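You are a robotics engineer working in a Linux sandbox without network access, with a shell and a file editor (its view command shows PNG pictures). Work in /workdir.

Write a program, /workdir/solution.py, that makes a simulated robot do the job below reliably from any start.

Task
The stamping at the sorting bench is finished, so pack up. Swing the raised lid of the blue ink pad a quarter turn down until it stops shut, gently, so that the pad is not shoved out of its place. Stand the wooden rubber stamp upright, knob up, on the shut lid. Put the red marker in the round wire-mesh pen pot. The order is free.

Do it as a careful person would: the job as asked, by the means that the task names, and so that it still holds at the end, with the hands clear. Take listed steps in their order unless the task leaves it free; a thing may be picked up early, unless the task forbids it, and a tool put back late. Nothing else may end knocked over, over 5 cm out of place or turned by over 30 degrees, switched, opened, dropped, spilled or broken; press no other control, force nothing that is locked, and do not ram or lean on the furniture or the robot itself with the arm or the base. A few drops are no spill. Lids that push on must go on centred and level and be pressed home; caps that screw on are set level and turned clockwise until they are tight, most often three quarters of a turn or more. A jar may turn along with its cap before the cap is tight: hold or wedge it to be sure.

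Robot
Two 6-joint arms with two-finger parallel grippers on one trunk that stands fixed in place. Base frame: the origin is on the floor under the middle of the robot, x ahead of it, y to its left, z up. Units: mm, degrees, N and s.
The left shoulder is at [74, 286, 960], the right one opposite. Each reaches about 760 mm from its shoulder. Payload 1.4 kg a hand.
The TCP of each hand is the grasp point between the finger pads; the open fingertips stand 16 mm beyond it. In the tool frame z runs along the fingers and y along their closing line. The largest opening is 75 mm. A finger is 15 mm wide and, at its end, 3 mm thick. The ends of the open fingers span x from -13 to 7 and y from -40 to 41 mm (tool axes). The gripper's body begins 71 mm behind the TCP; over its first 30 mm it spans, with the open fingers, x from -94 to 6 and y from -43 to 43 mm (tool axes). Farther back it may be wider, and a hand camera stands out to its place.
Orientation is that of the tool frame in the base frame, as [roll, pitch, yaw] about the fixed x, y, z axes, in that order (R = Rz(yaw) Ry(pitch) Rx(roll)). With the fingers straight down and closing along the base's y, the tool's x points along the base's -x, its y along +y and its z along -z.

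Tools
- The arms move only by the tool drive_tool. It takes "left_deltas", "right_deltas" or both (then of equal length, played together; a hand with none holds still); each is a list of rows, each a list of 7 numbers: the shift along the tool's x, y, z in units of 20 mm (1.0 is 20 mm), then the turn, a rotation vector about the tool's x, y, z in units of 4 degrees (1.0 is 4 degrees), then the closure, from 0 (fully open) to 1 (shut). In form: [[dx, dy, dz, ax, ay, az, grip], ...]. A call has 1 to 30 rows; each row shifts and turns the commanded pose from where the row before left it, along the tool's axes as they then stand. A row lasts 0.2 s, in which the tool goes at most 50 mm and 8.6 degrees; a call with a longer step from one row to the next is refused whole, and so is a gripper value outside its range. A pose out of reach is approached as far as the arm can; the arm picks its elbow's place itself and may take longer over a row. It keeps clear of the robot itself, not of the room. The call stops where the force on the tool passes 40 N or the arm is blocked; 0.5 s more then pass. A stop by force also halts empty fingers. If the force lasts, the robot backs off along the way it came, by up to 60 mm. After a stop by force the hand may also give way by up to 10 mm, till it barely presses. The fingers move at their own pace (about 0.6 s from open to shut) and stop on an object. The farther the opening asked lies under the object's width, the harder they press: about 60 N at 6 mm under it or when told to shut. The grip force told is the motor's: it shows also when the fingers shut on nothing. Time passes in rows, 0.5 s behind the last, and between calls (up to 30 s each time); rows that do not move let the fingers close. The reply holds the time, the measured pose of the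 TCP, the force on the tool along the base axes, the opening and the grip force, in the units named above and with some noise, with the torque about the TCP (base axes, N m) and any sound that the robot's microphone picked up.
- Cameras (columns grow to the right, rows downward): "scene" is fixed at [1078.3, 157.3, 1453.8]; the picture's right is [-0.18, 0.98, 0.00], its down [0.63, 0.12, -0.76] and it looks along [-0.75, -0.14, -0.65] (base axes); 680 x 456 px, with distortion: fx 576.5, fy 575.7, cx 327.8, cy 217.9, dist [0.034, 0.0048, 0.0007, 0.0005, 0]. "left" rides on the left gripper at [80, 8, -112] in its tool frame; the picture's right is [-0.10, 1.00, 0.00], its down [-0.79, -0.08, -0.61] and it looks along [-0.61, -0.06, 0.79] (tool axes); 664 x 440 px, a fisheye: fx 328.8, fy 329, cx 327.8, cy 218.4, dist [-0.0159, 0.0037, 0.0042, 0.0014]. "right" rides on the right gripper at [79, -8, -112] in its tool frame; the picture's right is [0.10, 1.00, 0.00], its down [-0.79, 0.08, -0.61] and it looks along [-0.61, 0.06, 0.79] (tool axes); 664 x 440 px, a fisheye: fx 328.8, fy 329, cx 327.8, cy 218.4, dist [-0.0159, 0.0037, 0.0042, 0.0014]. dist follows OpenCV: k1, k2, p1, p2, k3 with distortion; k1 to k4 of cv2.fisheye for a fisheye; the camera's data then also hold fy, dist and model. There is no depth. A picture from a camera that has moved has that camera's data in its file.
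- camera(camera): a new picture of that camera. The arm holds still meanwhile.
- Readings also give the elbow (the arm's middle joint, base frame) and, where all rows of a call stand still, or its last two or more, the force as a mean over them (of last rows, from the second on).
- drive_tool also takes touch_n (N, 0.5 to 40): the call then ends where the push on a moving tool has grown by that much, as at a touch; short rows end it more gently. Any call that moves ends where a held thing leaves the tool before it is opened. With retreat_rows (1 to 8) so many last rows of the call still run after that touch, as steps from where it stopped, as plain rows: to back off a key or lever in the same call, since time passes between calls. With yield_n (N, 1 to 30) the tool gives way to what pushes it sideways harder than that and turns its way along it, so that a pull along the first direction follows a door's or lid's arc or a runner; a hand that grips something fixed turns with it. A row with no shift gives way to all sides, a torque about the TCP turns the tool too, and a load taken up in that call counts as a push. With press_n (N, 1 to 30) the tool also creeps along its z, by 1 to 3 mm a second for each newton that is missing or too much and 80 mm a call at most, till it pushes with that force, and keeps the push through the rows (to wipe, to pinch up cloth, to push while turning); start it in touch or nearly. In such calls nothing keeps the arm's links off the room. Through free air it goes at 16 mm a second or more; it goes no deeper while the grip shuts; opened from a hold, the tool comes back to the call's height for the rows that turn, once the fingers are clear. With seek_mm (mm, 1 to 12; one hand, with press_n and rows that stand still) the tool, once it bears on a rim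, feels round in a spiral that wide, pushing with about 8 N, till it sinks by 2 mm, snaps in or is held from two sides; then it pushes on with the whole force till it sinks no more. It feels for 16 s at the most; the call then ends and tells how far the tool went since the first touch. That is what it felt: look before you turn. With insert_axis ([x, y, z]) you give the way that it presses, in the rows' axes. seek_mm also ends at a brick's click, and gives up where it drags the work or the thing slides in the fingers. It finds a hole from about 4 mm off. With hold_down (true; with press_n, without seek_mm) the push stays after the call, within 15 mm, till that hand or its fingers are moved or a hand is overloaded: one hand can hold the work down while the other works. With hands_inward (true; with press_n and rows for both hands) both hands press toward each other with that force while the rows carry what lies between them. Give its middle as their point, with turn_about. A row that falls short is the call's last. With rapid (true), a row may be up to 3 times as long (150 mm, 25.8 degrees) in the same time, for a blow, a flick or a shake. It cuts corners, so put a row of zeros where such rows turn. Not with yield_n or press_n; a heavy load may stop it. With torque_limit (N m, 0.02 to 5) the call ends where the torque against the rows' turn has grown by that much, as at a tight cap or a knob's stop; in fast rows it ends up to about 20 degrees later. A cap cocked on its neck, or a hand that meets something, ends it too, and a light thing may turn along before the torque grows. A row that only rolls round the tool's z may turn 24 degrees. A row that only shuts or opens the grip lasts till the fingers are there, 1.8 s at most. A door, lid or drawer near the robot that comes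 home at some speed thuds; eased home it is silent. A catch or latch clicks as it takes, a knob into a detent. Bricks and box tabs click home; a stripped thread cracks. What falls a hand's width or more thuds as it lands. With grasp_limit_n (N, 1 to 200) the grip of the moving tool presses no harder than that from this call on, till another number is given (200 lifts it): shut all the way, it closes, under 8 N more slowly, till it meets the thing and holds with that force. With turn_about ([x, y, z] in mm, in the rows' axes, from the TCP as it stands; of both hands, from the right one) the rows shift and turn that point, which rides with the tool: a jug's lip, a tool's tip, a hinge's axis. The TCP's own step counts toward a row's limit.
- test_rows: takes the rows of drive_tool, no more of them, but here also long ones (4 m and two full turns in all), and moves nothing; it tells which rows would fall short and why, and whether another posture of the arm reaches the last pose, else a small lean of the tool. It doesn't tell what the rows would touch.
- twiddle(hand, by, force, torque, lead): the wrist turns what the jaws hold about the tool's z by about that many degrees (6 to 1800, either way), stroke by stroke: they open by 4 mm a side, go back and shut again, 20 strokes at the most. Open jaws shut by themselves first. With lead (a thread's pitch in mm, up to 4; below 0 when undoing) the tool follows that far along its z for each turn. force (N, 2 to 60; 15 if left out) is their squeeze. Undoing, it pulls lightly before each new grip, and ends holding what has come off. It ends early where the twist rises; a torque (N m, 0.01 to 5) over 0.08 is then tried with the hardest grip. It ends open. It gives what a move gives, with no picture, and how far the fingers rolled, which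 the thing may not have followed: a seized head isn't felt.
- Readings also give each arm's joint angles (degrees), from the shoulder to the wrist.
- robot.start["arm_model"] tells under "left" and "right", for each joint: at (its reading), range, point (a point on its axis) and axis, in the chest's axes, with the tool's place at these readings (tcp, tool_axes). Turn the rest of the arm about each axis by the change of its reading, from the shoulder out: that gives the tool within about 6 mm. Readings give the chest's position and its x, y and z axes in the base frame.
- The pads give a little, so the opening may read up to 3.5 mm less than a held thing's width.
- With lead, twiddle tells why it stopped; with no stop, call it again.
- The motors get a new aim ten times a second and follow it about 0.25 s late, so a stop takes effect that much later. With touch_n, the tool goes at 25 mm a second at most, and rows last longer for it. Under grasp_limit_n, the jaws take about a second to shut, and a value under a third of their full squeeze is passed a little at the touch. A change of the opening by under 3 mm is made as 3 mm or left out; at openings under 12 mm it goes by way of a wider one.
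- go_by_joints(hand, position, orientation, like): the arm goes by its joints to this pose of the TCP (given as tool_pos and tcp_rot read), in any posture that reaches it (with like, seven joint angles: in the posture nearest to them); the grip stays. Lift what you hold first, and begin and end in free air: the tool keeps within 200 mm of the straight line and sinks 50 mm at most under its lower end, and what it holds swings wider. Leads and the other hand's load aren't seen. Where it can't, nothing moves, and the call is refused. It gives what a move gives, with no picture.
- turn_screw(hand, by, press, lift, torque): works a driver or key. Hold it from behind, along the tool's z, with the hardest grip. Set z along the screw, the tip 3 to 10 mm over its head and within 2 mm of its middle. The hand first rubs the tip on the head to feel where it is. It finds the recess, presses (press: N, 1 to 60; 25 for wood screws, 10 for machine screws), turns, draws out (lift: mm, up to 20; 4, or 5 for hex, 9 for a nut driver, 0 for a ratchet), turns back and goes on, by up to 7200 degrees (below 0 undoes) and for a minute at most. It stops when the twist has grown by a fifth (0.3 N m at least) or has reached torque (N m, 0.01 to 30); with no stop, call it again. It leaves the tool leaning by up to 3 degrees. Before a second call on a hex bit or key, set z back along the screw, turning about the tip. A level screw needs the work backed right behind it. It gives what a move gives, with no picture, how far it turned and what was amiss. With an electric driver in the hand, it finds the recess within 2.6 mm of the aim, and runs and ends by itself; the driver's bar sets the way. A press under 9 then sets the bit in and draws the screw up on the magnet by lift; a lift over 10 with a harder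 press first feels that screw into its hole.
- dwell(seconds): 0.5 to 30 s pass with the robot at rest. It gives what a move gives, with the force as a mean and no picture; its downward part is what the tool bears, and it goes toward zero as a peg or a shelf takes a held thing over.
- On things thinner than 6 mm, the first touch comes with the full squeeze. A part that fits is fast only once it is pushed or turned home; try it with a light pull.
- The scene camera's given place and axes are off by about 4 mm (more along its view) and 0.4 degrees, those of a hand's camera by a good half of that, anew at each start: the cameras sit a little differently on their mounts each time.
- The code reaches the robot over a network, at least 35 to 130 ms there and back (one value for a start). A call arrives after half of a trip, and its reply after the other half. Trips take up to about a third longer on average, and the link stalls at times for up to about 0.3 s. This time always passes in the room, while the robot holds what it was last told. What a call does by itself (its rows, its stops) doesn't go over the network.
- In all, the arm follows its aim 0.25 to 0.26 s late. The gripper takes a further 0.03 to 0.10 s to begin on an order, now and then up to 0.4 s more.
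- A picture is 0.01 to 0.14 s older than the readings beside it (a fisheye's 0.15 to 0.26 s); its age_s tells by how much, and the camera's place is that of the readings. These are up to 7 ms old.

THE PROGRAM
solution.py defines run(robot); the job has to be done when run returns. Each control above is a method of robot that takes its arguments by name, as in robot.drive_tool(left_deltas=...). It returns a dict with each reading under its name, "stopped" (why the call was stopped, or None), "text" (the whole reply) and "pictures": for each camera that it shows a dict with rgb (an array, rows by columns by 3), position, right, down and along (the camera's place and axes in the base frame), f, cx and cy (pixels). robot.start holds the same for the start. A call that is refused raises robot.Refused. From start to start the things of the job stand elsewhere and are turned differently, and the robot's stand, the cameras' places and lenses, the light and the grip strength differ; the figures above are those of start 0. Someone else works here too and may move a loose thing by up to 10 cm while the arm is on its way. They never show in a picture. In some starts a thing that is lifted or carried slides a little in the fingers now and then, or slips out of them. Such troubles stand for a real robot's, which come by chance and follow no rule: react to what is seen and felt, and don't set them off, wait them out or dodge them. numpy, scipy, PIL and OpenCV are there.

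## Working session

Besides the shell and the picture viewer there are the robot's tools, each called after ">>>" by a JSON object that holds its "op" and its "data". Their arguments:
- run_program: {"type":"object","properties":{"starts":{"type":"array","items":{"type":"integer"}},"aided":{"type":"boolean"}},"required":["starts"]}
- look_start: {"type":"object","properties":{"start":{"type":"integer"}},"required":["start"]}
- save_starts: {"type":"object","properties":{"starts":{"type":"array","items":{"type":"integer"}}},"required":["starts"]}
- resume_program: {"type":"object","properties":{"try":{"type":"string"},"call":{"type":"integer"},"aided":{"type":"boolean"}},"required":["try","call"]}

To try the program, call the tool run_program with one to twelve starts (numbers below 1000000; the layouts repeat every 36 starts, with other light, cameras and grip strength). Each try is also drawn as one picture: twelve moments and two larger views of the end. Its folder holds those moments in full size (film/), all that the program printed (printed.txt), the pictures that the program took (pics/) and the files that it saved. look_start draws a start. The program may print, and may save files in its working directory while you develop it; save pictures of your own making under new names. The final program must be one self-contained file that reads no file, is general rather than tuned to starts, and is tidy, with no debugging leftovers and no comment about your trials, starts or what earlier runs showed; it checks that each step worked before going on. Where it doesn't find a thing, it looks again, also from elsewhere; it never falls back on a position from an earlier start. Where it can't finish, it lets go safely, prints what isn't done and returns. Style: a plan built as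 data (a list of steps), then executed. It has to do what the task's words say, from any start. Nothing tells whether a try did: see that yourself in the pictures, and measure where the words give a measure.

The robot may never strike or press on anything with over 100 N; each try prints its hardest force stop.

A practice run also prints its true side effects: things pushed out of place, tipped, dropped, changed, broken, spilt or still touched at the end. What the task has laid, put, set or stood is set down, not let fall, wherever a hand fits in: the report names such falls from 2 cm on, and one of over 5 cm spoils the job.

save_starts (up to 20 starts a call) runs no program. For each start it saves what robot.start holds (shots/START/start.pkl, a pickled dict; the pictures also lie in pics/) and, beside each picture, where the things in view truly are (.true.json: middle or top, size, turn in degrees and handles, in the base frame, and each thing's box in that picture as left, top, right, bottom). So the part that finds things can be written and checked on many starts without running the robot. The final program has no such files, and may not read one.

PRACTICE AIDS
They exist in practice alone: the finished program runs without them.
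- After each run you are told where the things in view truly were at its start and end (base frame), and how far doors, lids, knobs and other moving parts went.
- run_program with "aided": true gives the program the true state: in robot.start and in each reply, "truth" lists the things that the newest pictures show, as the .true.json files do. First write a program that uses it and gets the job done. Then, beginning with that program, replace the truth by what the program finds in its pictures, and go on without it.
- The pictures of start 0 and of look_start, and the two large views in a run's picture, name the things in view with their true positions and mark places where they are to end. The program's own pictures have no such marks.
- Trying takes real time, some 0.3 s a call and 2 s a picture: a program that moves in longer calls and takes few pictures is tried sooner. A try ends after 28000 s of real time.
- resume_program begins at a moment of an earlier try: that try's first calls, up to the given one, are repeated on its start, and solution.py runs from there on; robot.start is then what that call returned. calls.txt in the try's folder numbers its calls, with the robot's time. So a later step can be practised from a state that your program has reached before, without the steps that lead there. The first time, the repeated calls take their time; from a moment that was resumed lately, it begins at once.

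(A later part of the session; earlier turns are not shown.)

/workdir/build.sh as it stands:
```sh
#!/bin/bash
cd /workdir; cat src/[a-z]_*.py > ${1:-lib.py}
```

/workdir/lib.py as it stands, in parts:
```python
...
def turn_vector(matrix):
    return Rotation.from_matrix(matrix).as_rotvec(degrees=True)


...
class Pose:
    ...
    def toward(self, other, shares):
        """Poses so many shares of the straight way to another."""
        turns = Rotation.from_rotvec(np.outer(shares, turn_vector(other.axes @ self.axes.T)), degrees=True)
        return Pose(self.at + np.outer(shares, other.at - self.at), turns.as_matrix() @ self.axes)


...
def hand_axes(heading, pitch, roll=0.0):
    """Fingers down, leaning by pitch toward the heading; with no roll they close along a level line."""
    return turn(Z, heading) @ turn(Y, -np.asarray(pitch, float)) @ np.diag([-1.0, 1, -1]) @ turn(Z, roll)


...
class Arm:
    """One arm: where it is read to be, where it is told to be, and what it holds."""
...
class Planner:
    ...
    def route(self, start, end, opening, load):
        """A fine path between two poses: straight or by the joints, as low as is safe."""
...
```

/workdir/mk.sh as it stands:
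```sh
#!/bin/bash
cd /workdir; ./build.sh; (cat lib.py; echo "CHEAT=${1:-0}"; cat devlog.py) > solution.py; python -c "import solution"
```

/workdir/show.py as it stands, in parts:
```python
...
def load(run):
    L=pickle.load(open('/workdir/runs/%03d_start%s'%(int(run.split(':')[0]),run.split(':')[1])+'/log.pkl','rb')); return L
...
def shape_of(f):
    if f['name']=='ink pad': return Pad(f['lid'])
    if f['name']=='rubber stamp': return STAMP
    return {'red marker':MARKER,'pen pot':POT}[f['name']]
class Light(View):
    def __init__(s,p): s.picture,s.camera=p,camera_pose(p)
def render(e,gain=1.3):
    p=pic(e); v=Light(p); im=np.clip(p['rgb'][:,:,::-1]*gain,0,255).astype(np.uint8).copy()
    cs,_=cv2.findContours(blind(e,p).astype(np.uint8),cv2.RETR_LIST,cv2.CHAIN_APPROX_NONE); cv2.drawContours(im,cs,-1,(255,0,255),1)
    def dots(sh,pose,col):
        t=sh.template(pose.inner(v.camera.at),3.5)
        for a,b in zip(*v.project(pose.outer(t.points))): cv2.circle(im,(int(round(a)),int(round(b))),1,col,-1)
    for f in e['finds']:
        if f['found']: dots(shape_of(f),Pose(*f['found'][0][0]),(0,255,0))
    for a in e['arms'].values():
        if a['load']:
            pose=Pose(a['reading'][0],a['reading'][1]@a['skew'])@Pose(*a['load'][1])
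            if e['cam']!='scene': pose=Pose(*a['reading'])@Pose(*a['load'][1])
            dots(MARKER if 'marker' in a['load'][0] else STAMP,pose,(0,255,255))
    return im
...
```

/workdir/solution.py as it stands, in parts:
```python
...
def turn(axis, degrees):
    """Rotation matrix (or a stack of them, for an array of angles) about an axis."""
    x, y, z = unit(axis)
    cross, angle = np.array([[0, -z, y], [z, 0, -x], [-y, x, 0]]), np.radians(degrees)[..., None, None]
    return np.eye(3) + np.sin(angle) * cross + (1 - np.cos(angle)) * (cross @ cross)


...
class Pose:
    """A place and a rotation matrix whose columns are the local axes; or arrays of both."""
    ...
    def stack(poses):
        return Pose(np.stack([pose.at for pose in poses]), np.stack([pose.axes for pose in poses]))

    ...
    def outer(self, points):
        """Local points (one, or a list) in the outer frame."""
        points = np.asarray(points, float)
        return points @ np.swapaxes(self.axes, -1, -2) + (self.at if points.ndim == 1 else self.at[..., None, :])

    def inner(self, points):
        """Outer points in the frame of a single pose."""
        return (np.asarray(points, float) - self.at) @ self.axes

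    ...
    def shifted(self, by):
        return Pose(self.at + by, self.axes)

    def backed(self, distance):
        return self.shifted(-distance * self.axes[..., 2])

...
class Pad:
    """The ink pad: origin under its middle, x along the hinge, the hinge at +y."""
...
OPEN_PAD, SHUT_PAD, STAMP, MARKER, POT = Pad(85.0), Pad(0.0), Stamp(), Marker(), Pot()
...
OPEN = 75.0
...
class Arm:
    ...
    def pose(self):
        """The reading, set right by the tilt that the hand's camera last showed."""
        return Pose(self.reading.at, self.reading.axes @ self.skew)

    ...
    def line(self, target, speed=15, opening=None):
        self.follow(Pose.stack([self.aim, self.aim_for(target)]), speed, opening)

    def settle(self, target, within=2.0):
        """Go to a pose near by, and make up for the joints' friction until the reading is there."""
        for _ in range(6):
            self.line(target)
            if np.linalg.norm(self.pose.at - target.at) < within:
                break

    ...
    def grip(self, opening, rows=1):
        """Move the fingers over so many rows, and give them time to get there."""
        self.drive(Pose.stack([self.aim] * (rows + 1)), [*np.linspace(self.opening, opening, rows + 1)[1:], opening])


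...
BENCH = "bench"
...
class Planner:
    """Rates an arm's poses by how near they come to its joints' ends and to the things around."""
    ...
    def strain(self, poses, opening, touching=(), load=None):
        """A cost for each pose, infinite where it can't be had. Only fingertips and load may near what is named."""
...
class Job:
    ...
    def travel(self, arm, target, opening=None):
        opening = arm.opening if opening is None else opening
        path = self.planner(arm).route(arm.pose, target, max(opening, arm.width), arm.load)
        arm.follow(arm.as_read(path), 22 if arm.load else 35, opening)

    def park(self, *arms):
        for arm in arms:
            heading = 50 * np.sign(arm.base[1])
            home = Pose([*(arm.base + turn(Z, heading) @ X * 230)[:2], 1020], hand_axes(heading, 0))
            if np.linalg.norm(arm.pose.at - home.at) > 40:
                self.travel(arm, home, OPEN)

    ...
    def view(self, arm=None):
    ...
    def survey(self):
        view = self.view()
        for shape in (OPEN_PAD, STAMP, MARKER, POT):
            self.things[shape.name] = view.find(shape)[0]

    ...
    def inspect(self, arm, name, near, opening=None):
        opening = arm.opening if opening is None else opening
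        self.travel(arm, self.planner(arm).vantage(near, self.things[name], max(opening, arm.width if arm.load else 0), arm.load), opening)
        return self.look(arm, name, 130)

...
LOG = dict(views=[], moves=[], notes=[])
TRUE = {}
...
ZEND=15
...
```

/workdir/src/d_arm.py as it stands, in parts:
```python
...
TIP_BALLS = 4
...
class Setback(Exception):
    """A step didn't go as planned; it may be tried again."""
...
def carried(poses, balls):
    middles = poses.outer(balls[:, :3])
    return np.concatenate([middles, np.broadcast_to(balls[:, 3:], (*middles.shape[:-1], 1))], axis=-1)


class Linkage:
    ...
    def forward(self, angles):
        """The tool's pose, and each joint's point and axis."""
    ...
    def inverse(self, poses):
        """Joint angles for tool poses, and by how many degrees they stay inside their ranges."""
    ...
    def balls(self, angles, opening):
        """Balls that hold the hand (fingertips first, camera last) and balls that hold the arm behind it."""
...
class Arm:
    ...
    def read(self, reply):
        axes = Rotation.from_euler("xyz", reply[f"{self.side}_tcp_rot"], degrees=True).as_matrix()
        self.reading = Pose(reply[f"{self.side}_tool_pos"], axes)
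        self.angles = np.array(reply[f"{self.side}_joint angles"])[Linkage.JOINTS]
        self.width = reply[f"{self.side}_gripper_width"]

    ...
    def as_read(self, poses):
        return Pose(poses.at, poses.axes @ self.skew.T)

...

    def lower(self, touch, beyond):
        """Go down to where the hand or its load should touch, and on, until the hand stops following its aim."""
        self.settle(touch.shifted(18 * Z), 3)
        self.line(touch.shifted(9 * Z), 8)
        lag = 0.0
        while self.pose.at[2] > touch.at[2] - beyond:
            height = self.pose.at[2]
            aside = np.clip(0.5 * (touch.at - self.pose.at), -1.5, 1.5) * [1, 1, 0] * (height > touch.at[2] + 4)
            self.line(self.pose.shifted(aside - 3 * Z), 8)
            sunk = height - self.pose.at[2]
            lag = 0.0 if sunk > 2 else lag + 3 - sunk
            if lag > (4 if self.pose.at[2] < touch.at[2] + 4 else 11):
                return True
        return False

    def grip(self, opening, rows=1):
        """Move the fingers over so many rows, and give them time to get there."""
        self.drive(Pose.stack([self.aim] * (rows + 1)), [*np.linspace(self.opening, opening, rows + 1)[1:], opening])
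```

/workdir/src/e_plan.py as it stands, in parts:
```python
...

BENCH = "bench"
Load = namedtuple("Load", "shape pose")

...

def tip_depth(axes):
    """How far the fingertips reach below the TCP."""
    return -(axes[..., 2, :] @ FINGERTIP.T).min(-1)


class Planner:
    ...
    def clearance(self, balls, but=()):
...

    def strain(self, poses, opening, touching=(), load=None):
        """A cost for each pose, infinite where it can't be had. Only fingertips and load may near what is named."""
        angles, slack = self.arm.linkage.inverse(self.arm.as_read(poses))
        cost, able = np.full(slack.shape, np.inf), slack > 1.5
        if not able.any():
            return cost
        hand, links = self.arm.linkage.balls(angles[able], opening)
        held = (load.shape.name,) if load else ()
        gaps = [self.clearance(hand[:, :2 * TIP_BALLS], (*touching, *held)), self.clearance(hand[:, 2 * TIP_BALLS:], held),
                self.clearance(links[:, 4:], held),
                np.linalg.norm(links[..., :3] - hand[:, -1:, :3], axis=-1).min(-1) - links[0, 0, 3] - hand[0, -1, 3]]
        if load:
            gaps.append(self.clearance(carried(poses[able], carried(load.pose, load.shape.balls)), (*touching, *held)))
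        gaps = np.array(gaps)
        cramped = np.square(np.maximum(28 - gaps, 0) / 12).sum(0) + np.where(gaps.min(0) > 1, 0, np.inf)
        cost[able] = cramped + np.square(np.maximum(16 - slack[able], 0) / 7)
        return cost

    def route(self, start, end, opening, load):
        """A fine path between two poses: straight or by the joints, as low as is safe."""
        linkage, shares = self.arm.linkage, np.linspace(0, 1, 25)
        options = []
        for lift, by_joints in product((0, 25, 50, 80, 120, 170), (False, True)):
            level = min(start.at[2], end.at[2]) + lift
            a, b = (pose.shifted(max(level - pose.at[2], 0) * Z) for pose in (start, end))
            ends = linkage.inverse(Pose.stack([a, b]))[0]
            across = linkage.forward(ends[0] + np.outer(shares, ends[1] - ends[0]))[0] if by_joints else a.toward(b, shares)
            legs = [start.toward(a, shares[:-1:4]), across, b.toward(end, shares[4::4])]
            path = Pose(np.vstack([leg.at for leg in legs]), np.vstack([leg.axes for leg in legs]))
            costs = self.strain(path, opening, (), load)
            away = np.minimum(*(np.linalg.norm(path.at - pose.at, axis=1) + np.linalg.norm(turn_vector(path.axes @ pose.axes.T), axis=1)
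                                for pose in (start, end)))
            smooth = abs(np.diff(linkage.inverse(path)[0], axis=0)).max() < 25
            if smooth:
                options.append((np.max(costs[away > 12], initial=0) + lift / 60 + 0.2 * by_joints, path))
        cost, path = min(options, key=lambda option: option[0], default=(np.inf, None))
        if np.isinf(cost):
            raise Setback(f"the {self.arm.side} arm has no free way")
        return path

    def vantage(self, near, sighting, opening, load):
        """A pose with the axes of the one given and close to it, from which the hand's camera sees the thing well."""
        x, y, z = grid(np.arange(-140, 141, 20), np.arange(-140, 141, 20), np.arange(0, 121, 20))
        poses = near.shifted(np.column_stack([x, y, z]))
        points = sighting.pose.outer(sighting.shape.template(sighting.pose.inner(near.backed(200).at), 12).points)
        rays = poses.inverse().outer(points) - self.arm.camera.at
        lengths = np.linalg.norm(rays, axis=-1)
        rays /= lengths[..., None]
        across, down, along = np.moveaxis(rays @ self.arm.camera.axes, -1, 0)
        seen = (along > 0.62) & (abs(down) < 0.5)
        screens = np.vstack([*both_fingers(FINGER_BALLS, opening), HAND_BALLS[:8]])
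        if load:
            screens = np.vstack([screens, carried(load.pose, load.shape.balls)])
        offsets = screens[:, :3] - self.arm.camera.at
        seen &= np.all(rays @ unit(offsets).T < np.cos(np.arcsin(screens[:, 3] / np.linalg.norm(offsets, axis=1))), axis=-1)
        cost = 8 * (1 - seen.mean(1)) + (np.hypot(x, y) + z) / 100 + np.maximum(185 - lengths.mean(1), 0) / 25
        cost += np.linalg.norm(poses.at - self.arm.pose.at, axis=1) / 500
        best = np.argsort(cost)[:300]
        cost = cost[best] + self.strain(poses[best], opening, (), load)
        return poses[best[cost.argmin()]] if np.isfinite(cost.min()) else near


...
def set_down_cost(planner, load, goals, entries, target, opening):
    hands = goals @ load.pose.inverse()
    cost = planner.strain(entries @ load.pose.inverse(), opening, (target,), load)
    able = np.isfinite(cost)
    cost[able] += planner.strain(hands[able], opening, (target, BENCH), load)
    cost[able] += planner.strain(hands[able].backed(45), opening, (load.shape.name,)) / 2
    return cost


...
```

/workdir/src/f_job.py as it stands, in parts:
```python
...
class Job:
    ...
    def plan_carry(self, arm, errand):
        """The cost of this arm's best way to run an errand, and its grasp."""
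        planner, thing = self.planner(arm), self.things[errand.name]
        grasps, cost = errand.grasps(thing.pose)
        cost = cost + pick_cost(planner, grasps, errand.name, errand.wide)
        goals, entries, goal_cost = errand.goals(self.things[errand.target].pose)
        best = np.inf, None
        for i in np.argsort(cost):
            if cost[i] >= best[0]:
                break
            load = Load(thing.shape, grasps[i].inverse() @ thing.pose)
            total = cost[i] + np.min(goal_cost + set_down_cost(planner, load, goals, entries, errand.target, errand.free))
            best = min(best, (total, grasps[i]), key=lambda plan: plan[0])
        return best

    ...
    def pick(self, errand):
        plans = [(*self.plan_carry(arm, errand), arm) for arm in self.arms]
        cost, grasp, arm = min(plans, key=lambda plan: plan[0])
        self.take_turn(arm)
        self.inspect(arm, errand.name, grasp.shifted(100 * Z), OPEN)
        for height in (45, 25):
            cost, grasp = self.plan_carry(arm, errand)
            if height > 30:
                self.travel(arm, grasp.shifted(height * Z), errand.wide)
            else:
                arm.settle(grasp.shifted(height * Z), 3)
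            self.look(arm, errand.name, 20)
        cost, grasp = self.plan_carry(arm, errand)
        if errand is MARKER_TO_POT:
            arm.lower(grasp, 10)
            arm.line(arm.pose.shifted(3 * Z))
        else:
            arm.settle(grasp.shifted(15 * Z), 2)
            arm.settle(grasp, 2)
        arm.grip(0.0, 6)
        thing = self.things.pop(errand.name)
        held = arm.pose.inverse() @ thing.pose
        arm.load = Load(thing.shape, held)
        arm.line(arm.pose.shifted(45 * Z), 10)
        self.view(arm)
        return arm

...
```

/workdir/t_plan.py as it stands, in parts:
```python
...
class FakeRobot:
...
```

View /workdir/runs/007_start9/film.png

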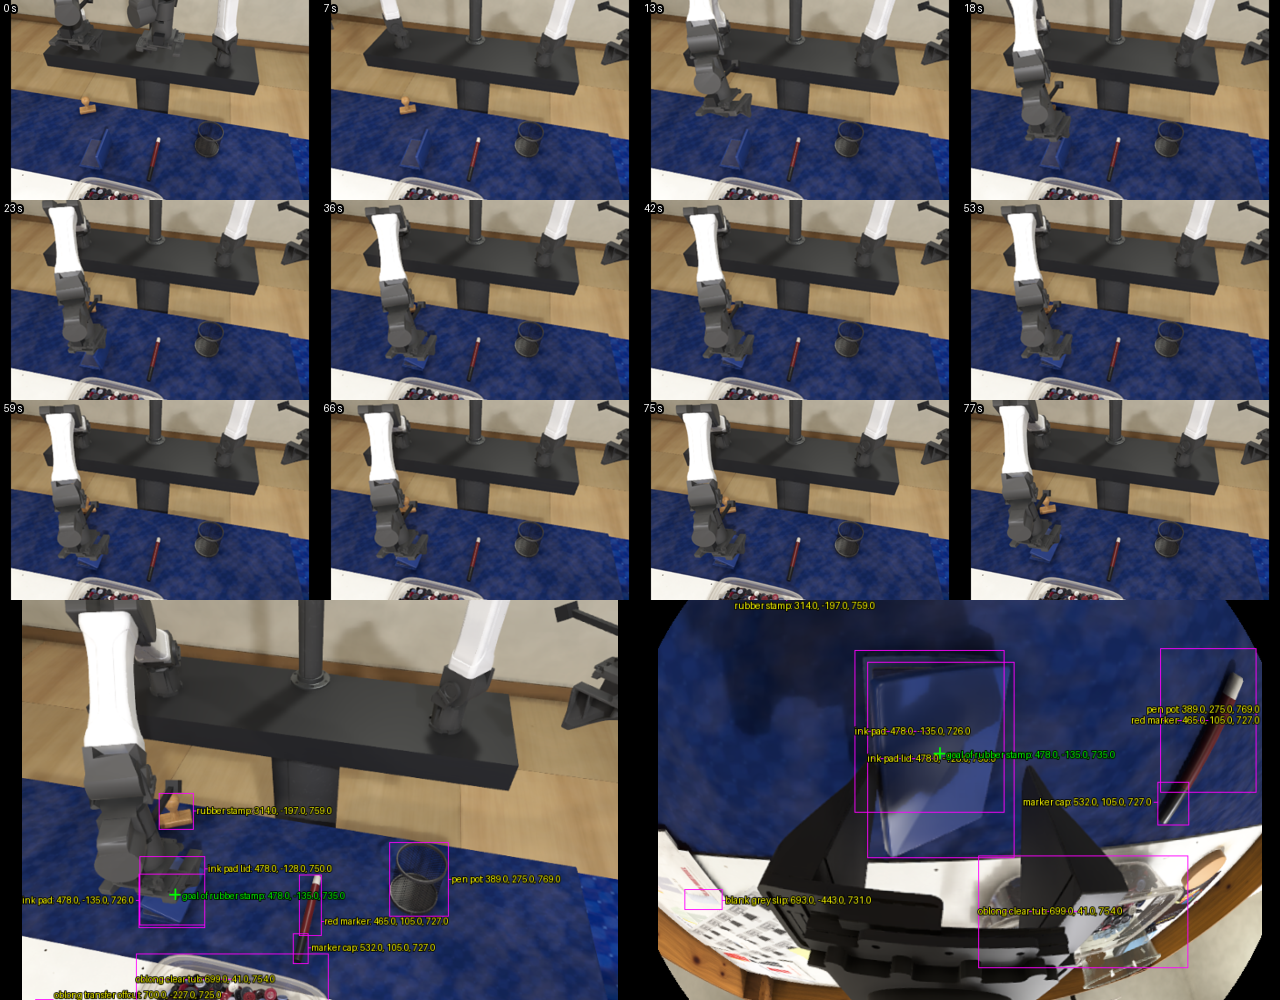

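```bash
cd /workdir && cat > exp3.py <<'E'

def _exp(robot):
    job = Job(robot); job.park(*job.arms); job.survey(); self = job
    arm = self.arms[1]
    pad = self.things[Pad.name].pose
    best = None
    def hand(pad, axes, sg, d, z, op):
        return Pose(pad.outer([0, 36 - d, z]) - axes @ [0, sg * op / 2, 16], axes)
    for side, flip in product(range(-40, 41, 10), (0, 180)):
        axes = pad.axes @ turn(X, 32) @ turn(Y, side) @ np.diag([-1., 1, -1]) @ turn(Z, flip)
        sg = 1 if flip else -1
        P = Planner(arm, {**self.things, Pad.name: self.things[Pad.name]._replace(shape=SHUT_PAD)})
        c = P.strain(Pose.stack([hand(pad, axes, sg, *k, 40) for k in [(20, 100), (20, 58), (78, 18)]]), 60, (Pad.name, BENCH)).max() + abs(side) / 30
        if best is None or c < best[0]: best = c, axes, sg, side
    c, axes, sg, side = best; print(c, side)
    H = lambda d, z, op: hand(self.things[Pad.name].pose, axes, sg, d, z, op)
    self.inspect(arm, Pad.name, H(24, 150, 44), OPEN)
    self.inspect(arm, Pad.name, H(24, 110, 44), OPEN)
    t = self.things[Pad.name]; self.things[Pad.name] = t._replace(pose=Pose([*t.pose.at[:2], 720], t.pose.axes))
    self.travel(arm, H(26, 100, 44), 44.)
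    arm.settle(H(26, 100, 44), 3)
    arm.settle(H(26, 40, 44), 3)
    def say(a):
        self.view(arm); m = LOG['moves'][-1]
        tip = self.things[Pad.name].pose.inner(arm.pose.outer([0, sg * arm.width / 2, 16]))
        print(a, 'lid', TRUE['ink pad lid']['now'], TRUE['ink pad']['centre'][:2], 'd,z', round(36 - tip[1], 1), round(tip[2], 1), m['extra'] or '')
    say('in')
    for d, z, op in [(34, 42, 30), (40, 40, 26), (46, 34, 32), (52, 29, 36)]:
        arm.line(H(d, z, op), 3, op); say((d, z))
    arm.settle(H(58, ZEND, 36), 1.5); say('s')
    for op in np.linspace(36, 75, 11)[1:]:
        arm.grip(op, 3); say(round(op))
        if TRUE['ink pad lid']['now'] < 0.5: break
    for k in range(5):
        if TRUE['ink pad lid']['now'] < 0.5: break
        arm.line(arm.pose.shifted(-2 * self.things[Pad.name].pose.axes[:, 1]), 1); say(k)
    self.view()
    arm.line(arm.pose.backed(60))
_run = _exp
E
./mk.sh 1; echo "ZEND=24" >> solution.py; cat exp3.py >> solution.py
```

```text
(no output)
```

>>> {"op": "run_program", "data": {"starts": [7,9,18,23], "aided": true}}

```text
start 7: the program ran to its end; ended at 69 s after 56 calls; force stops 0; side effects: none; picture: runs/008_start7/film.png
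truly, at the start (base frame, mm): ink pad lid middle [457.0, -124.0, 764.0], turned to 85.0 degrees (shut 0.0, open 180.0); rubber stamp middle [328.0, -165.0, 759.0], turned 150.0 degrees; ink pad middle [418.0, -126.0, 726.0], turned -87.0 degrees; red marker middle [465.0, 5.0, 727.0], turned -90.0 degrees; pen pot middle [500.0, 90.0, 769.0], turned 180.0 degrees; marker cap middle [531.0, 5.0, 727.0], turned -90.0 degrees
truly, at the end (base frame, mm): ink pad lid middle [396.0, -128.0, 733.0], turned to -0.0 degrees (shut 0.0, open 180.0); rubber stamp middle [328.0, -165.0, 759.0], turned 150.0 degrees; ink pad middle [396.0, -128.0, 726.0], turned -87.0 degrees; red marker middle [465.0, 5.0, 727.0], turned -90.0 degrees; pen pot middle [500.0, 90.0, 769.0], turned 180.0 degrees; marker cap middle [531.0, 5.0, 727.0], turned -90.0 degrees; oblong clear tub middle [699.0, -59.0, 754.0], turned -92.0 degrees; oblong transfer offcut middle [700.0, -327.0, 725.0], its own corners [[685.0, -302.0, 724.0], [687.0, -354.0, 724.0], [715.0, -353.0, 724.0], [713.0, -301.0, 724.0]], 100% lying open; cut-out transfer middle [723.0, -311.0, 725.0], its own corners [[696.0, -286.0, 724.0], [697.0, -335.0, 726.0], [749.0, -317.0, 724.0], [749.0, -304.0, 724.0]], 100% lying open
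truly, parts that move: ink pad lid turns from 0 (shut) to 180 (open) degrees: 85 at the start, -0 to 85 on the way, -0 at the end
0.6666666666666666 -20
  #6 right nk pad85.0 0.53 0.43 0.40 0.40 at [428, -118, 737] tilt [2.9, 1.6] err [10, 8, 9] 1 1.4s
  #8 right nk pad85.0 0.50 0.48 0.48 0.38 at [427, -123, 736] tilt [2.3, 1.3] err [9, 3, 8] 1 1.2s
in lid 85.0 [418.0, -126.0] d,z 25.1 40.1 
(34, 42) lid 45.2 [418.0, -126.0] d,z 35.8 34.3 
(40, 40) lid 42.9 [418.0, -126.0] d,z 40.5 35.6 
(46, 34) lid 35.6 [418.0, -126.0] d,z 48.3 32.9 
(52, 29) lid 31.9 [418.0, -126.0] d,z 52.2 30.5 
s lid 24.6 [418.0, -126.0] d,z 57.9 24.5 
40 lid 22.7 [418.0, -126.0] d,z 59.6 23.8 
44 lid 21.1 [418.0, -126.0] d,z 61.2 23.0 
48 lid 20.9 [418.0, -127.0] d,z 61.8 22.7 
52 lid 20.9 [417.0, -127.0] d,z 62.4 23.1 
56 lid 20.6 [417.0, -127.0] d,z 63.0 22.7 
59 lid 20.3 [416.0, -128.0] d,z 64.1 22.8 
63 lid 20.2 [415.0, -128.0] d,z 64.7 22.5 
67 lid 20.2 [415.0, -128.0] d,z 65.2 23.0 
71 lid 20.0 [414.0, -129.0] d,z 66.2 22.7 
75 lid 19.9 [413.0, -129.0] d,z 67.0 22.8 
0 lid 19.9 [413.0, -129.0] d,z 67.1 22.9 
1 lid 19.8 [413.0, -129.0] d,z 67.5 22.6 
2 lid 19.8 [412.0, -129.0] d,z 68.4 22.6 
3 lid 19.8 [410.0, -129.0] d,z 70.9 22.8 
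4 lid 19.7 [408.0, -128.0] d,z 72.7 22.7

start 9: the program ran to its end; ended at 56 s after 44 calls; force stops 0; side effects: none; picture: runs/008_start9/film.png
truly, at the start (base frame, mm): ink pad lid middle [495.0, -55.0, 764.0], turned to 85.0 degrees (shut 0.0, open 180.0); rubber stamp middle [314.0, -197.0, 759.0], turned -63.0 degrees; ink pad middle [496.0, -94.0, 726.0], turned 2.0 degrees; red marker middle [465.0, 105.0, 727.0], turned -90.0 degrees; pen pot middle [389.0, 275.0, 769.0], turned 102.0 degrees; marker cap middle [532.0, 105.0, 727.0], turned -90.0 degrees
truly, at the end (base frame, mm): ink pad lid middle [495.0, -91.0, 733.0], turned to -0.0 degrees (shut 0.0, open 180.0); rubber stamp middle [314.0, -197.0, 759.0], turned -63.0 degrees; ink pad middle [495.0, -91.0, 726.0], turned 1.0 degrees; red marker middle [465.0, 105.0, 727.0], turned -90.0 degrees; pen pot middle [389.0, 275.0, 769.0], turned 102.0 degrees; oblong transfer offcut middle [700.0, -227.0, 725.0], its own corners [[685.0, -202.0, 724.0], [687.0, -254.0, 724.0], [715.0, -253.0, 724.0], [713.0, -201.0, 724.0]], 100% lying open; marker cap middle [532.0, 105.0, 727.0], turned -90.0 degrees; oblong clear tub middle [699.0, 41.0, 754.0], turned -92.0 degrees; pointed transfer offcut middle [736.0, -261.0, 724.0], its own corners [[721.0, -251.0, 724.0], [721.0, -251.0, 724.0], [747.0, -273.0, 724.0], [750.0, -252.0, 724.0]], 100% lying open; blank grey slip middle [693.0, -443.0, 731.0], its own corners [[681.0, -416.0, 730.0], [684.0, -471.0, 730.0], [705.0, -470.0, 730.0], [702.0, -415.0, 729.0]], 100% lying open; coral bowl middle [864.0, -111.0, 763.0], turned -90.0 degrees; low clear tub middle [875.0, 46.0, 750.0], turned -90.0 degrees; yellow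 note middle [872.0, -338.0, 726.0], its own corners [[835.0, -324.0, 725.0], [858.0, -375.0, 728.0], [909.0, -353.0, 729.0], [886.0, -301.0, 727.0]], 100% lying open; transfer sheet middle [819.0, -419.0, 728.0], its own corners [[650.0, -331.0, 724.0], [849.0, -608.0, 730.0], [989.0, -507.0, 727.0], [790.0, -231.0, 724.0]], 100% lying open; large catalogue cover middle [727.0, -511.0, 728.0], turned to -0.0 degrees (shut 0.0, open 178.0); large catalogue middle [727.0, -511.0, 726.0], turned -89.0 degrees
truly, parts that move: ink pad lid turns from 0 (shut) to 180 (open) degrees: 85 at the start, -0 to 85 on the way, -0 at the end; large catalogue cover turns from 0 (shut) to 178 (open) degrees: -0 at the start, -0 to -0 on the way, -0 at the end
0.0 0
  #5 right nk pad85.0 0.71 0.71 0.71 0.48 at [497, -90, 722] tilt [2.3, -1.1] err [1, 4, -6] 2 1.2s
  #7 right nk pad85.0 0.68 0.67 0.67 0.52 at [497, -92, 721] tilt [2.3, -1.5] err [1, 2, -7] 2 1.3s
in lid 77.2 [496.0, -94.0] d,z 25.8 37.9 
(34, 42) lid 73.3 [496.0, -94.0] d,z 30.4 43.4 
(40, 40) lid 45.8 [496.0, -94.0] d,z 42.6 40.6 
(46, 34) lid 43.2 [496.0, -94.0] d,z 45.5 38.9 
(52, 29) lid 38.3 [496.0, -94.0] d,z 51.5 37.1 
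s lid 25.6 [495.0, -92.0] d,z 58.1 23.9 
40 lid 22.4 [495.0, -92.0] d,z 59.5 20.7 
44 lid 20.9 [495.0, -92.0] d,z 60.7 20.0 
48 lid 17.7 [495.0, -92.0] d,z 63.5 18.3 
52 lid 16.0 [495.0, -92.0] d,z 64.7 17.6 
56 lid 14.2 [495.0, -92.0] d,z 66.0 16.7 
59 lid 10.6 [495.0, -92.0] d,z 68.7 15.1 
63 lid 8.6 [495.0, -91.0] d,z 70.1 14.3 
67 lid 2.7 [495.0, -91.0] d,z 71.3 13.5 
71 lid -0.0 [495.0, -91.0] d,z 74.0 11.9 {'heard': 'thud'}

start 18: the program ran to its end; ended at 0 s after 0 calls; force stops 0; side effects: none; picture: runs/008_start18/film.png
truly, at the start (base frame, mm): ink pad lid middle [468.0, -172.0, 764.0], turned to 85.0 degrees (shut 0.0, open 180.0); rubber stamp middle [332.0, -325.0, 759.0], turned -75.0 degrees; ink pad middle [429.0, -174.0, 726.0], turned -87.0 degrees; red marker middle [465.0, 5.0, 727.0], turned -90.0 degrees; pen pot middle [350.0, 139.0, 769.0], turned -155.0 degrees; marker cap middle [531.0, 5.0, 727.0], turned -90.0 degrees
truly, at the end (base frame, mm): ink pad lid middle [468.0, -172.0, 764.0], turned to 85.0 degrees (shut 0.0, open 180.0); rubber stamp middle [332.0, -325.0, 759.0], turned -75.0 degrees; ink pad middle [429.0, -174.0, 726.0], turned -87.0 degrees; red marker middle [465.0, 5.0, 727.0], turned -90.0 degrees; pen pot middle [350.0, 139.0, 769.0], turned -155.0 degrees; marker cap middle [531.0, 5.0, 727.0], turned -90.0 degrees
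truly, parts that move: ink pad lid turns from 0 (shut) to 180 (open) degrees: 85 at the start, 85 to 85 on the way, 85 at the end
Traceback (most recent call last):
  File "solution.py", line 1065, in run
    try: _run(_Spy(robot))
         ~~~~^^^^^^^^^^^^^
  File "solution.py", line 1071, in _exp
    job = Job(robot); job.park(*job.arms); job.survey(); self = job
                      ~~~~~~~~^^^^^^^^^^^
  File "solution.py", line 859, in park
    self.travel(arm, home, OPEN)
    ~~~~~~~~~~~^^^^^^^^^^^^^^^^^
  File "solution.py", line 851, in travel
    path = self.planner(arm).route(arm.pose, target, max(opening, arm.width), arm.load)
  File "solution.py", line 723, in route
    raise Setback(f"the {self.arm.side} arm has no free way")
<run_path>.Setback: the left arm has no free way

start 23: the program ran to its end; ended at 59 s after 44 calls; force stops 0; side effects: none; picture: runs/008_start23/film.png
truly, at the start (base frame, mm): ink pad lid middle [567.0, -233.0, 764.0], turned to 85.0 degrees (shut 0.0, open 180.0); rubber stamp middle [388.0, -290.0, 759.0], turned 69.0 degrees; ink pad middle [528.0, -233.0, 726.0], turned -90.0 degrees; red marker middle [565.0, 5.0, 727.0], turned -90.0 degrees; pen pot middle [422.0, 99.0, 769.0], turned 52.0 degrees
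truly, at the end (base frame, mm): ink pad lid middle [529.0, -233.0, 733.0], turned to -0.0 degrees (shut 0.0, open 180.0); rubber stamp middle [388.0, -290.0, 759.0], turned 69.0 degrees; ink pad middle [529.0, -233.0, 726.0], turned -90.0 degrees; red marker middle [565.0, 5.0, 727.0], turned -90.0 degrees; pen pot middle [422.0, 99.0, 769.0], turned 52.0 degrees; marker cap middle [631.0, 5.0, 727.0], turned -90.0 degrees; oblong transfer offcut middle [800.0, -327.0, 725.0], its own corners [[785.0, -302.0, 724.0], [787.0, -354.0, 724.0], [815.0, -353.0, 724.0], [813.0, -301.0, 724.0]], 100% lying open; cut-out transfer middle [823.0, -311.0, 725.0], its own corners [[796.0, -286.0, 724.0], [797.0, -335.0, 726.0], [849.0, -317.0, 724.0], [849.0, -304.0, 724.0]], 100% lying open; oblong clear tub middle [799.0, -59.0, 754.0], turned -92.0 degrees; pointed transfer offcut middle [836.0, -361.0, 724.0], its own corners [[821.0, -351.0, 724.0], [821.0, -351.0, 724.0], [847.0, -373.0, 724.0], [850.0, -352.0, 724.0]], 100% lying open; blank grey slip middle [793.0, -543.0, 731.0], its own corners [[781.0, -516.0, 730.0], [784.0, -571.0, 730.0], [805.0, -570.0, 730.0], [802.0, -515.0, 729.0]], 100% lying open
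truly, parts that move: ink pad lid turns from 0 (shut) to 180 (open) degrees: 85 at the start, -0 to 85 on the way, -0 at the end
0.0 0
  #6 right nk pad85.0 0.47 0.45 0.43 0.41 at [526, -223, 731] tilt [3.4, 0.4] err [-2, 10, 3] -4 1.5s
  #8 right nk pad85.0 0.49 0.49 0.43 0.39 at [529, -232, 729] tilt [-2.1, -3.7] err [1, 1, 1] -3 1.6s
in lid 85.0 [528.0, -233.0] d,z 26.5 38.6 
(34, 42) lid 45.0 [528.0, -233.0] d,z 39.3 30.8 
(40, 40) lid 47.5 [528.0, -233.0] d,z 40.0 39.5 
(46, 34) lid 43.0 [528.0, -233.0] d,z 44.5 35.9 
(52, 29) lid 34.7 [528.0, -233.0] d,z 52.2 29.2 
s lid 26.0 [528.0, -233.0] d,z 59.7 22.7 
40 lid 24.5 [528.0, -233.0] d,z 61.0 22.0 
44 lid 23.0 [528.0, -233.0] d,z 62.3 21.3 
48 lid 19.9 [528.0, -233.0] d,z 64.8 19.7 
52 lid 18.2 [528.0, -233.0] d,z 66.2 18.9 
56 lid 16.6 [528.0, -233.0] d,z 67.5 18.0 
59 lid 12.7 [528.0, -233.0] d,z 70.2 16.4 
63 lid 10.6 [529.0, -233.0] d,z 71.4 15.8 
67 lid 8.6 [529.0, -233.0] d,z 72.7 15.0 
71 lid -0.0 [529.0, -233.0] d,z 75.2 13.4 {'heard': 'thud'}
```

```bash
cd /workdir && cat > t7.py <<'E'
from t_plan import *
for i in range(36):
    r=FakeRobot(i); out=[]
    for h in ('left','right'):
        a=Arm(r,h); P=Planner(a,{})
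        heading = 50 * np.sign(a.base[1])
        home = Pose([*(a.base + turn(Z, heading) @ X * 230)[:2], 1020], hand_axes(heading, 0))
        try: P.route(a.pose,home,75,None); ok=''
        except Setback: ok='FAIL'
        out.append(f'{a.pose.at.round()} {a.angles} {P.strain(Pose.stack([a.pose,home]),75).round(1)} {ok}')
    if i<3 or 'FAIL' in str(out): print(i,*out)
print(a.linkage.range)
E
python t7.py
```

```text
0 [ 268.   54. 1010.] [44.5 18.3 76.4 85.2 90.3 44.3] [3.5 3.2]  [ 314. -238. 1009.] [11.6  7.4 90.1 82.5 89.7 11.6] [2.2 3.2] 
1 [ 266.   66. 1011.] [43.2 15.2 80.1 83.7 90.2 43. ] [2.8 3.2]  [ 280. -182. 1009.] [23.8  3.6 94.1 82.  89.6 23.8] [2.  3.2] 
2 [ 252.  102. 1009.] [39.8  8.2 89.2 82.7 89.7 39.6] [2.3 3.2]  [ 308. -126. 1009.] [30.6 15.2 80.6 84.  89.6 30.4] [2.9 3.2] 
17 [ 257.   90. 1010.] [40.9 10.6 86.2 83.  89.6 40.9] [2.5 3.2]  [ 254. -470. 1035.] [-35.2   4.8  87.   87.2  90.6 -35. ] [inf 3.2] FAIL
18 [ 306.  298. 1032.] [ 0.3  4.8 87.7 87.4 89.7 -0.3] [inf 3.2] FAIL [ 313. -239. 1032.] [11.5  7.8 84.4 87.8 89.6 11.5] [inf 3.2] FAIL
33 [ 269.   47. 1010.] [45.1 19.5 74.7 85.5 90.3 44.8] [3.7 3.2]  [ 276. -186. 1031.] [23.4  3.5 89.4 87.1 89.5 23.4] [inf 3.2] FAIL
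[[-148.  173.]
 [ -88.  118.]
 [   2.  175.]
 [ -88.   88.]
 [   2.  178.]
 [-118.  118.]]
```

```bash
cd /workdir && python - <<'E'
p='src/e_plan.py'; s=open(p).read()
a=s.index("    def strain("); b=s.index("    def vantage(")
s=s[:a]+'''    def strain(self, poses, opening, touching=(), load=None):
        """A cost for each pose, BARRED or more where it won't do. Only fingertips and load may near what is named."""
        angles, slack = self.arm.linkage.inverse(self.arm.as_read(poses))
        cost, able = np.full(slack.shape, np.inf), slack > -1
        if not able.any():
            return cost
        hand, links = self.arm.linkage.balls(angles[able], opening)
        held = (load.shape.name,) if load else ()
        gaps = [self.clearance(hand[:, :2 * TIP_BALLS], (*touching, *held)), self.clearance(hand[:, 2 * TIP_BALLS:], held),
                self.clearance(links[:, 4:], held),
                np.linalg.norm(links[..., :3] - hand[:, -1:, :3], axis=-1).min(-1) - links[0, 0, 3] - hand[0, -1, 3]]
        if load:
            gaps.append(self.clearance(carried(poses[able], carried(load.pose, load.shape.balls)), (*touching, *held)))
        gaps, slack = np.array(gaps), slack[able]
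        cost[able] = np.square(np.maximum(28 - gaps, 0) / 12).sum(0) + np.square(np.maximum(16 - slack, 0) / 7)
        cost[able] += BARRED * ((gaps.min(0) < 1) | (slack < 1.5))
        return cost

    def route(self, start, end, opening, load):
        """A fine path between two poses: straight or by the joints, as low as is safe."""
        linkage, shares = self.arm.linkage, np.linspace(0, 1, 25)
        options = []
        for lift, by_joints in product((0, 25, 50, 80, 120, 170), (False, True)):
            level = min(start.at[2], end.at[2]) + lift
            a, b = (pose.shifted(max(level - pose.at[2], 0) * Z) for pose in (start, end))
            ends = linkage.inverse(Pose.stack([a, b]))[0]
            across = linkage.forward(ends[0] + np.outer(shares, ends[1] - ends[0]))[0] if by_joints else a.toward(b, shares)
            legs = [start.toward(a, shares[:-1:4]), across, b.toward(end, shares[4::4])]
            path = Pose(np.vstack([leg.at for leg in legs]), np.vstack([leg.axes for leg in legs]))
            costs = self.strain(path, opening, (), load)
            gone, left = (separation(path, pose) for pose in (start, end))
            excess = costs - np.maximum(min(costs[0], 2 * BARRED) * (gone < 90), min(costs[-1], 2 * BARRED) * (left < 12))
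            if abs(np.diff(linkage.inverse(path)[0], axis=0)).max() < 25:
                options.append((excess.max() + lift / 60 + 0.2 * by_joints, path))
        cost, path = min(options, key=lambda option: option[0], default=(np.inf, None))
        if cost > BARRED / 2:
            raise Setback(f"the {self.arm.side} arm has no free way")
        return path

'''+s[b:]
s=s.replace('BENCH = "bench"\n','BENCH, BARRED = "bench", 1000.0\n')
s=s.replace('''def tip_depth(axes):''','''def separation(poses, other):
    """Millimetres plus degrees."""
    return np.linalg.norm(poses.at - other.at, axis=-1) + np.linalg.norm(turn_vector(poses.axes @ other.axes.T), axis=-1)


def tip_depth(axes):''')
s=s.replace("if np.isfinite(cost.min()) else near","if cost.min() < BARRED else near")
s=s.replace("able = np.isfinite(cost)\n","able = cost < BARRED\n")
open(p,'w').write(s)

p='src/d_arm.py'; s=open(p).read()
a=s.index("    def lower("); b=s.index("    def grip(")
s=s[:a]+'''    def lower(self, touch, beyond):
        """Go down to where the hand or its load should touch, and on, until the hand stops following its aim.
        Tell how much higher than foreseen that was, and take the pressure off."""
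        self.settle(touch.shifted(30 * Z), 4)
        self.line(touch.shifted(12 * Z), 8)
        lag = 0.0
        while self.pose.at[2] > touch.at[2] - beyond:
            height = self.pose.at[2]
            aside = np.clip(0.5 * (touch.at - self.pose.at), -1.5, 1.5) * [1, 1, 0] * (height > touch.at[2] + 4)
            self.line(self.pose.shifted(aside - 3 * Z), 8)
            sunk = height - self.pose.at[2]
            lag = 0.0 if sunk > 2 else lag + 3 - sunk
            if lag > (4.5 if self.pose.at[2] < touch.at[2] + 8 else 9):
                self.line(self.pose.shifted((lag + 2) * Z), 8)
                return self.pose.at[2] - touch.at[2]
        return -np.inf

'''+s[b:]
open(p,'w').write(s)

p='src/f_job.py'; s=open(p).read()
s=s.replace("* 230)[:2], 1020], hand_axes(heading, 0))","* 270)[:2], 1020], hand_axes(heading, 15))")
s=s.replace("            arm.line(arm.pose.shifted(3 * Z))\n","")
s=s.replace("if cost[i] >= best[0]:","if cost[i] >= min(best[0], BARRED):")
s=s.replace("arm.line(arm.pose.shifted(45 * Z), 10)","arm.line(arm.pose.shifted(55 * Z), 10)")
open(p,'w').write(s)

p='show.py'; s=open(p).read()
s=s.replace("""        if f['found']: dots(shape_of(f),Pose(*f['found'][0][0]),(0,255,0))""","""        if f['found']: dots(shape_of(f),seen_pose(e,f['found'][0]),(0,255,0))""")
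s=s.replace("def render(","""def seen_pose(e,x):
    p=Pose(*x[0]); c=e['tcp'] if e['tcp'] is not None else np.zeros(3)
    if e['tcp'] is None: return p
    return Pose(c+x[2].T@(p.at-c),x[2].T@p.axes)
def render(""")
open(p,'w').write(s)
E
python t7.py; ./mk.sh 1
```

```text
0 [ 268.   54. 1010.] [44.5 18.3 76.4 85.2 90.3 44.3] [3.5 3.2]  [ 314. -238. 1009.] [11.6  7.4 90.1 82.5 89.7 11.6] [2.2 3.2] 
1 [ 266.   66. 1011.] [43.2 15.2 80.1 83.7 90.2 43. ] [2.8 3.2]  [ 280. -182. 1009.] [23.8  3.6 94.1 82.  89.6 23.8] [2.  3.2] 
2 [ 252.  102. 1009.] [39.8  8.2 89.2 82.7 89.7 39.6] [2.3 3.2]  [ 308. -126. 1009.] [30.6 15.2 80.6 84.  89.6 30.4] [2.9 3.2] 
17 [ 257.   90. 1010.] [40.9 10.6 86.2 83.  89.6 40.9] [2.5 3.2]  [ 254. -470. 1035.] [-35.2   4.8  87.   87.2  90.6 -35. ] [inf 3.2] FAIL
18 [ 306.  298. 1032.] [ 0.3  4.8 87.7 87.4 89.7 -0.3] [inf 3.2] FAIL [ 313. -239. 1032.] [11.5  7.8 84.4 87.8 89.6 11.5] [inf 3.2] FAIL
33 [ 269.   47. 1010.] [45.1 19.5 74.7 85.5 90.3 44.8] [3.7 3.2]  [ 276. -186. 1031.] [23.4  3.5 89.4 87.1 89.5 23.4] [inf 3.2] FAIL
[[-148.  173.]
 [ -88.  118.]
 [   2.  175.]
 [ -88.   88.]
 [   2.  178.]
 [-118.  118.]]
```

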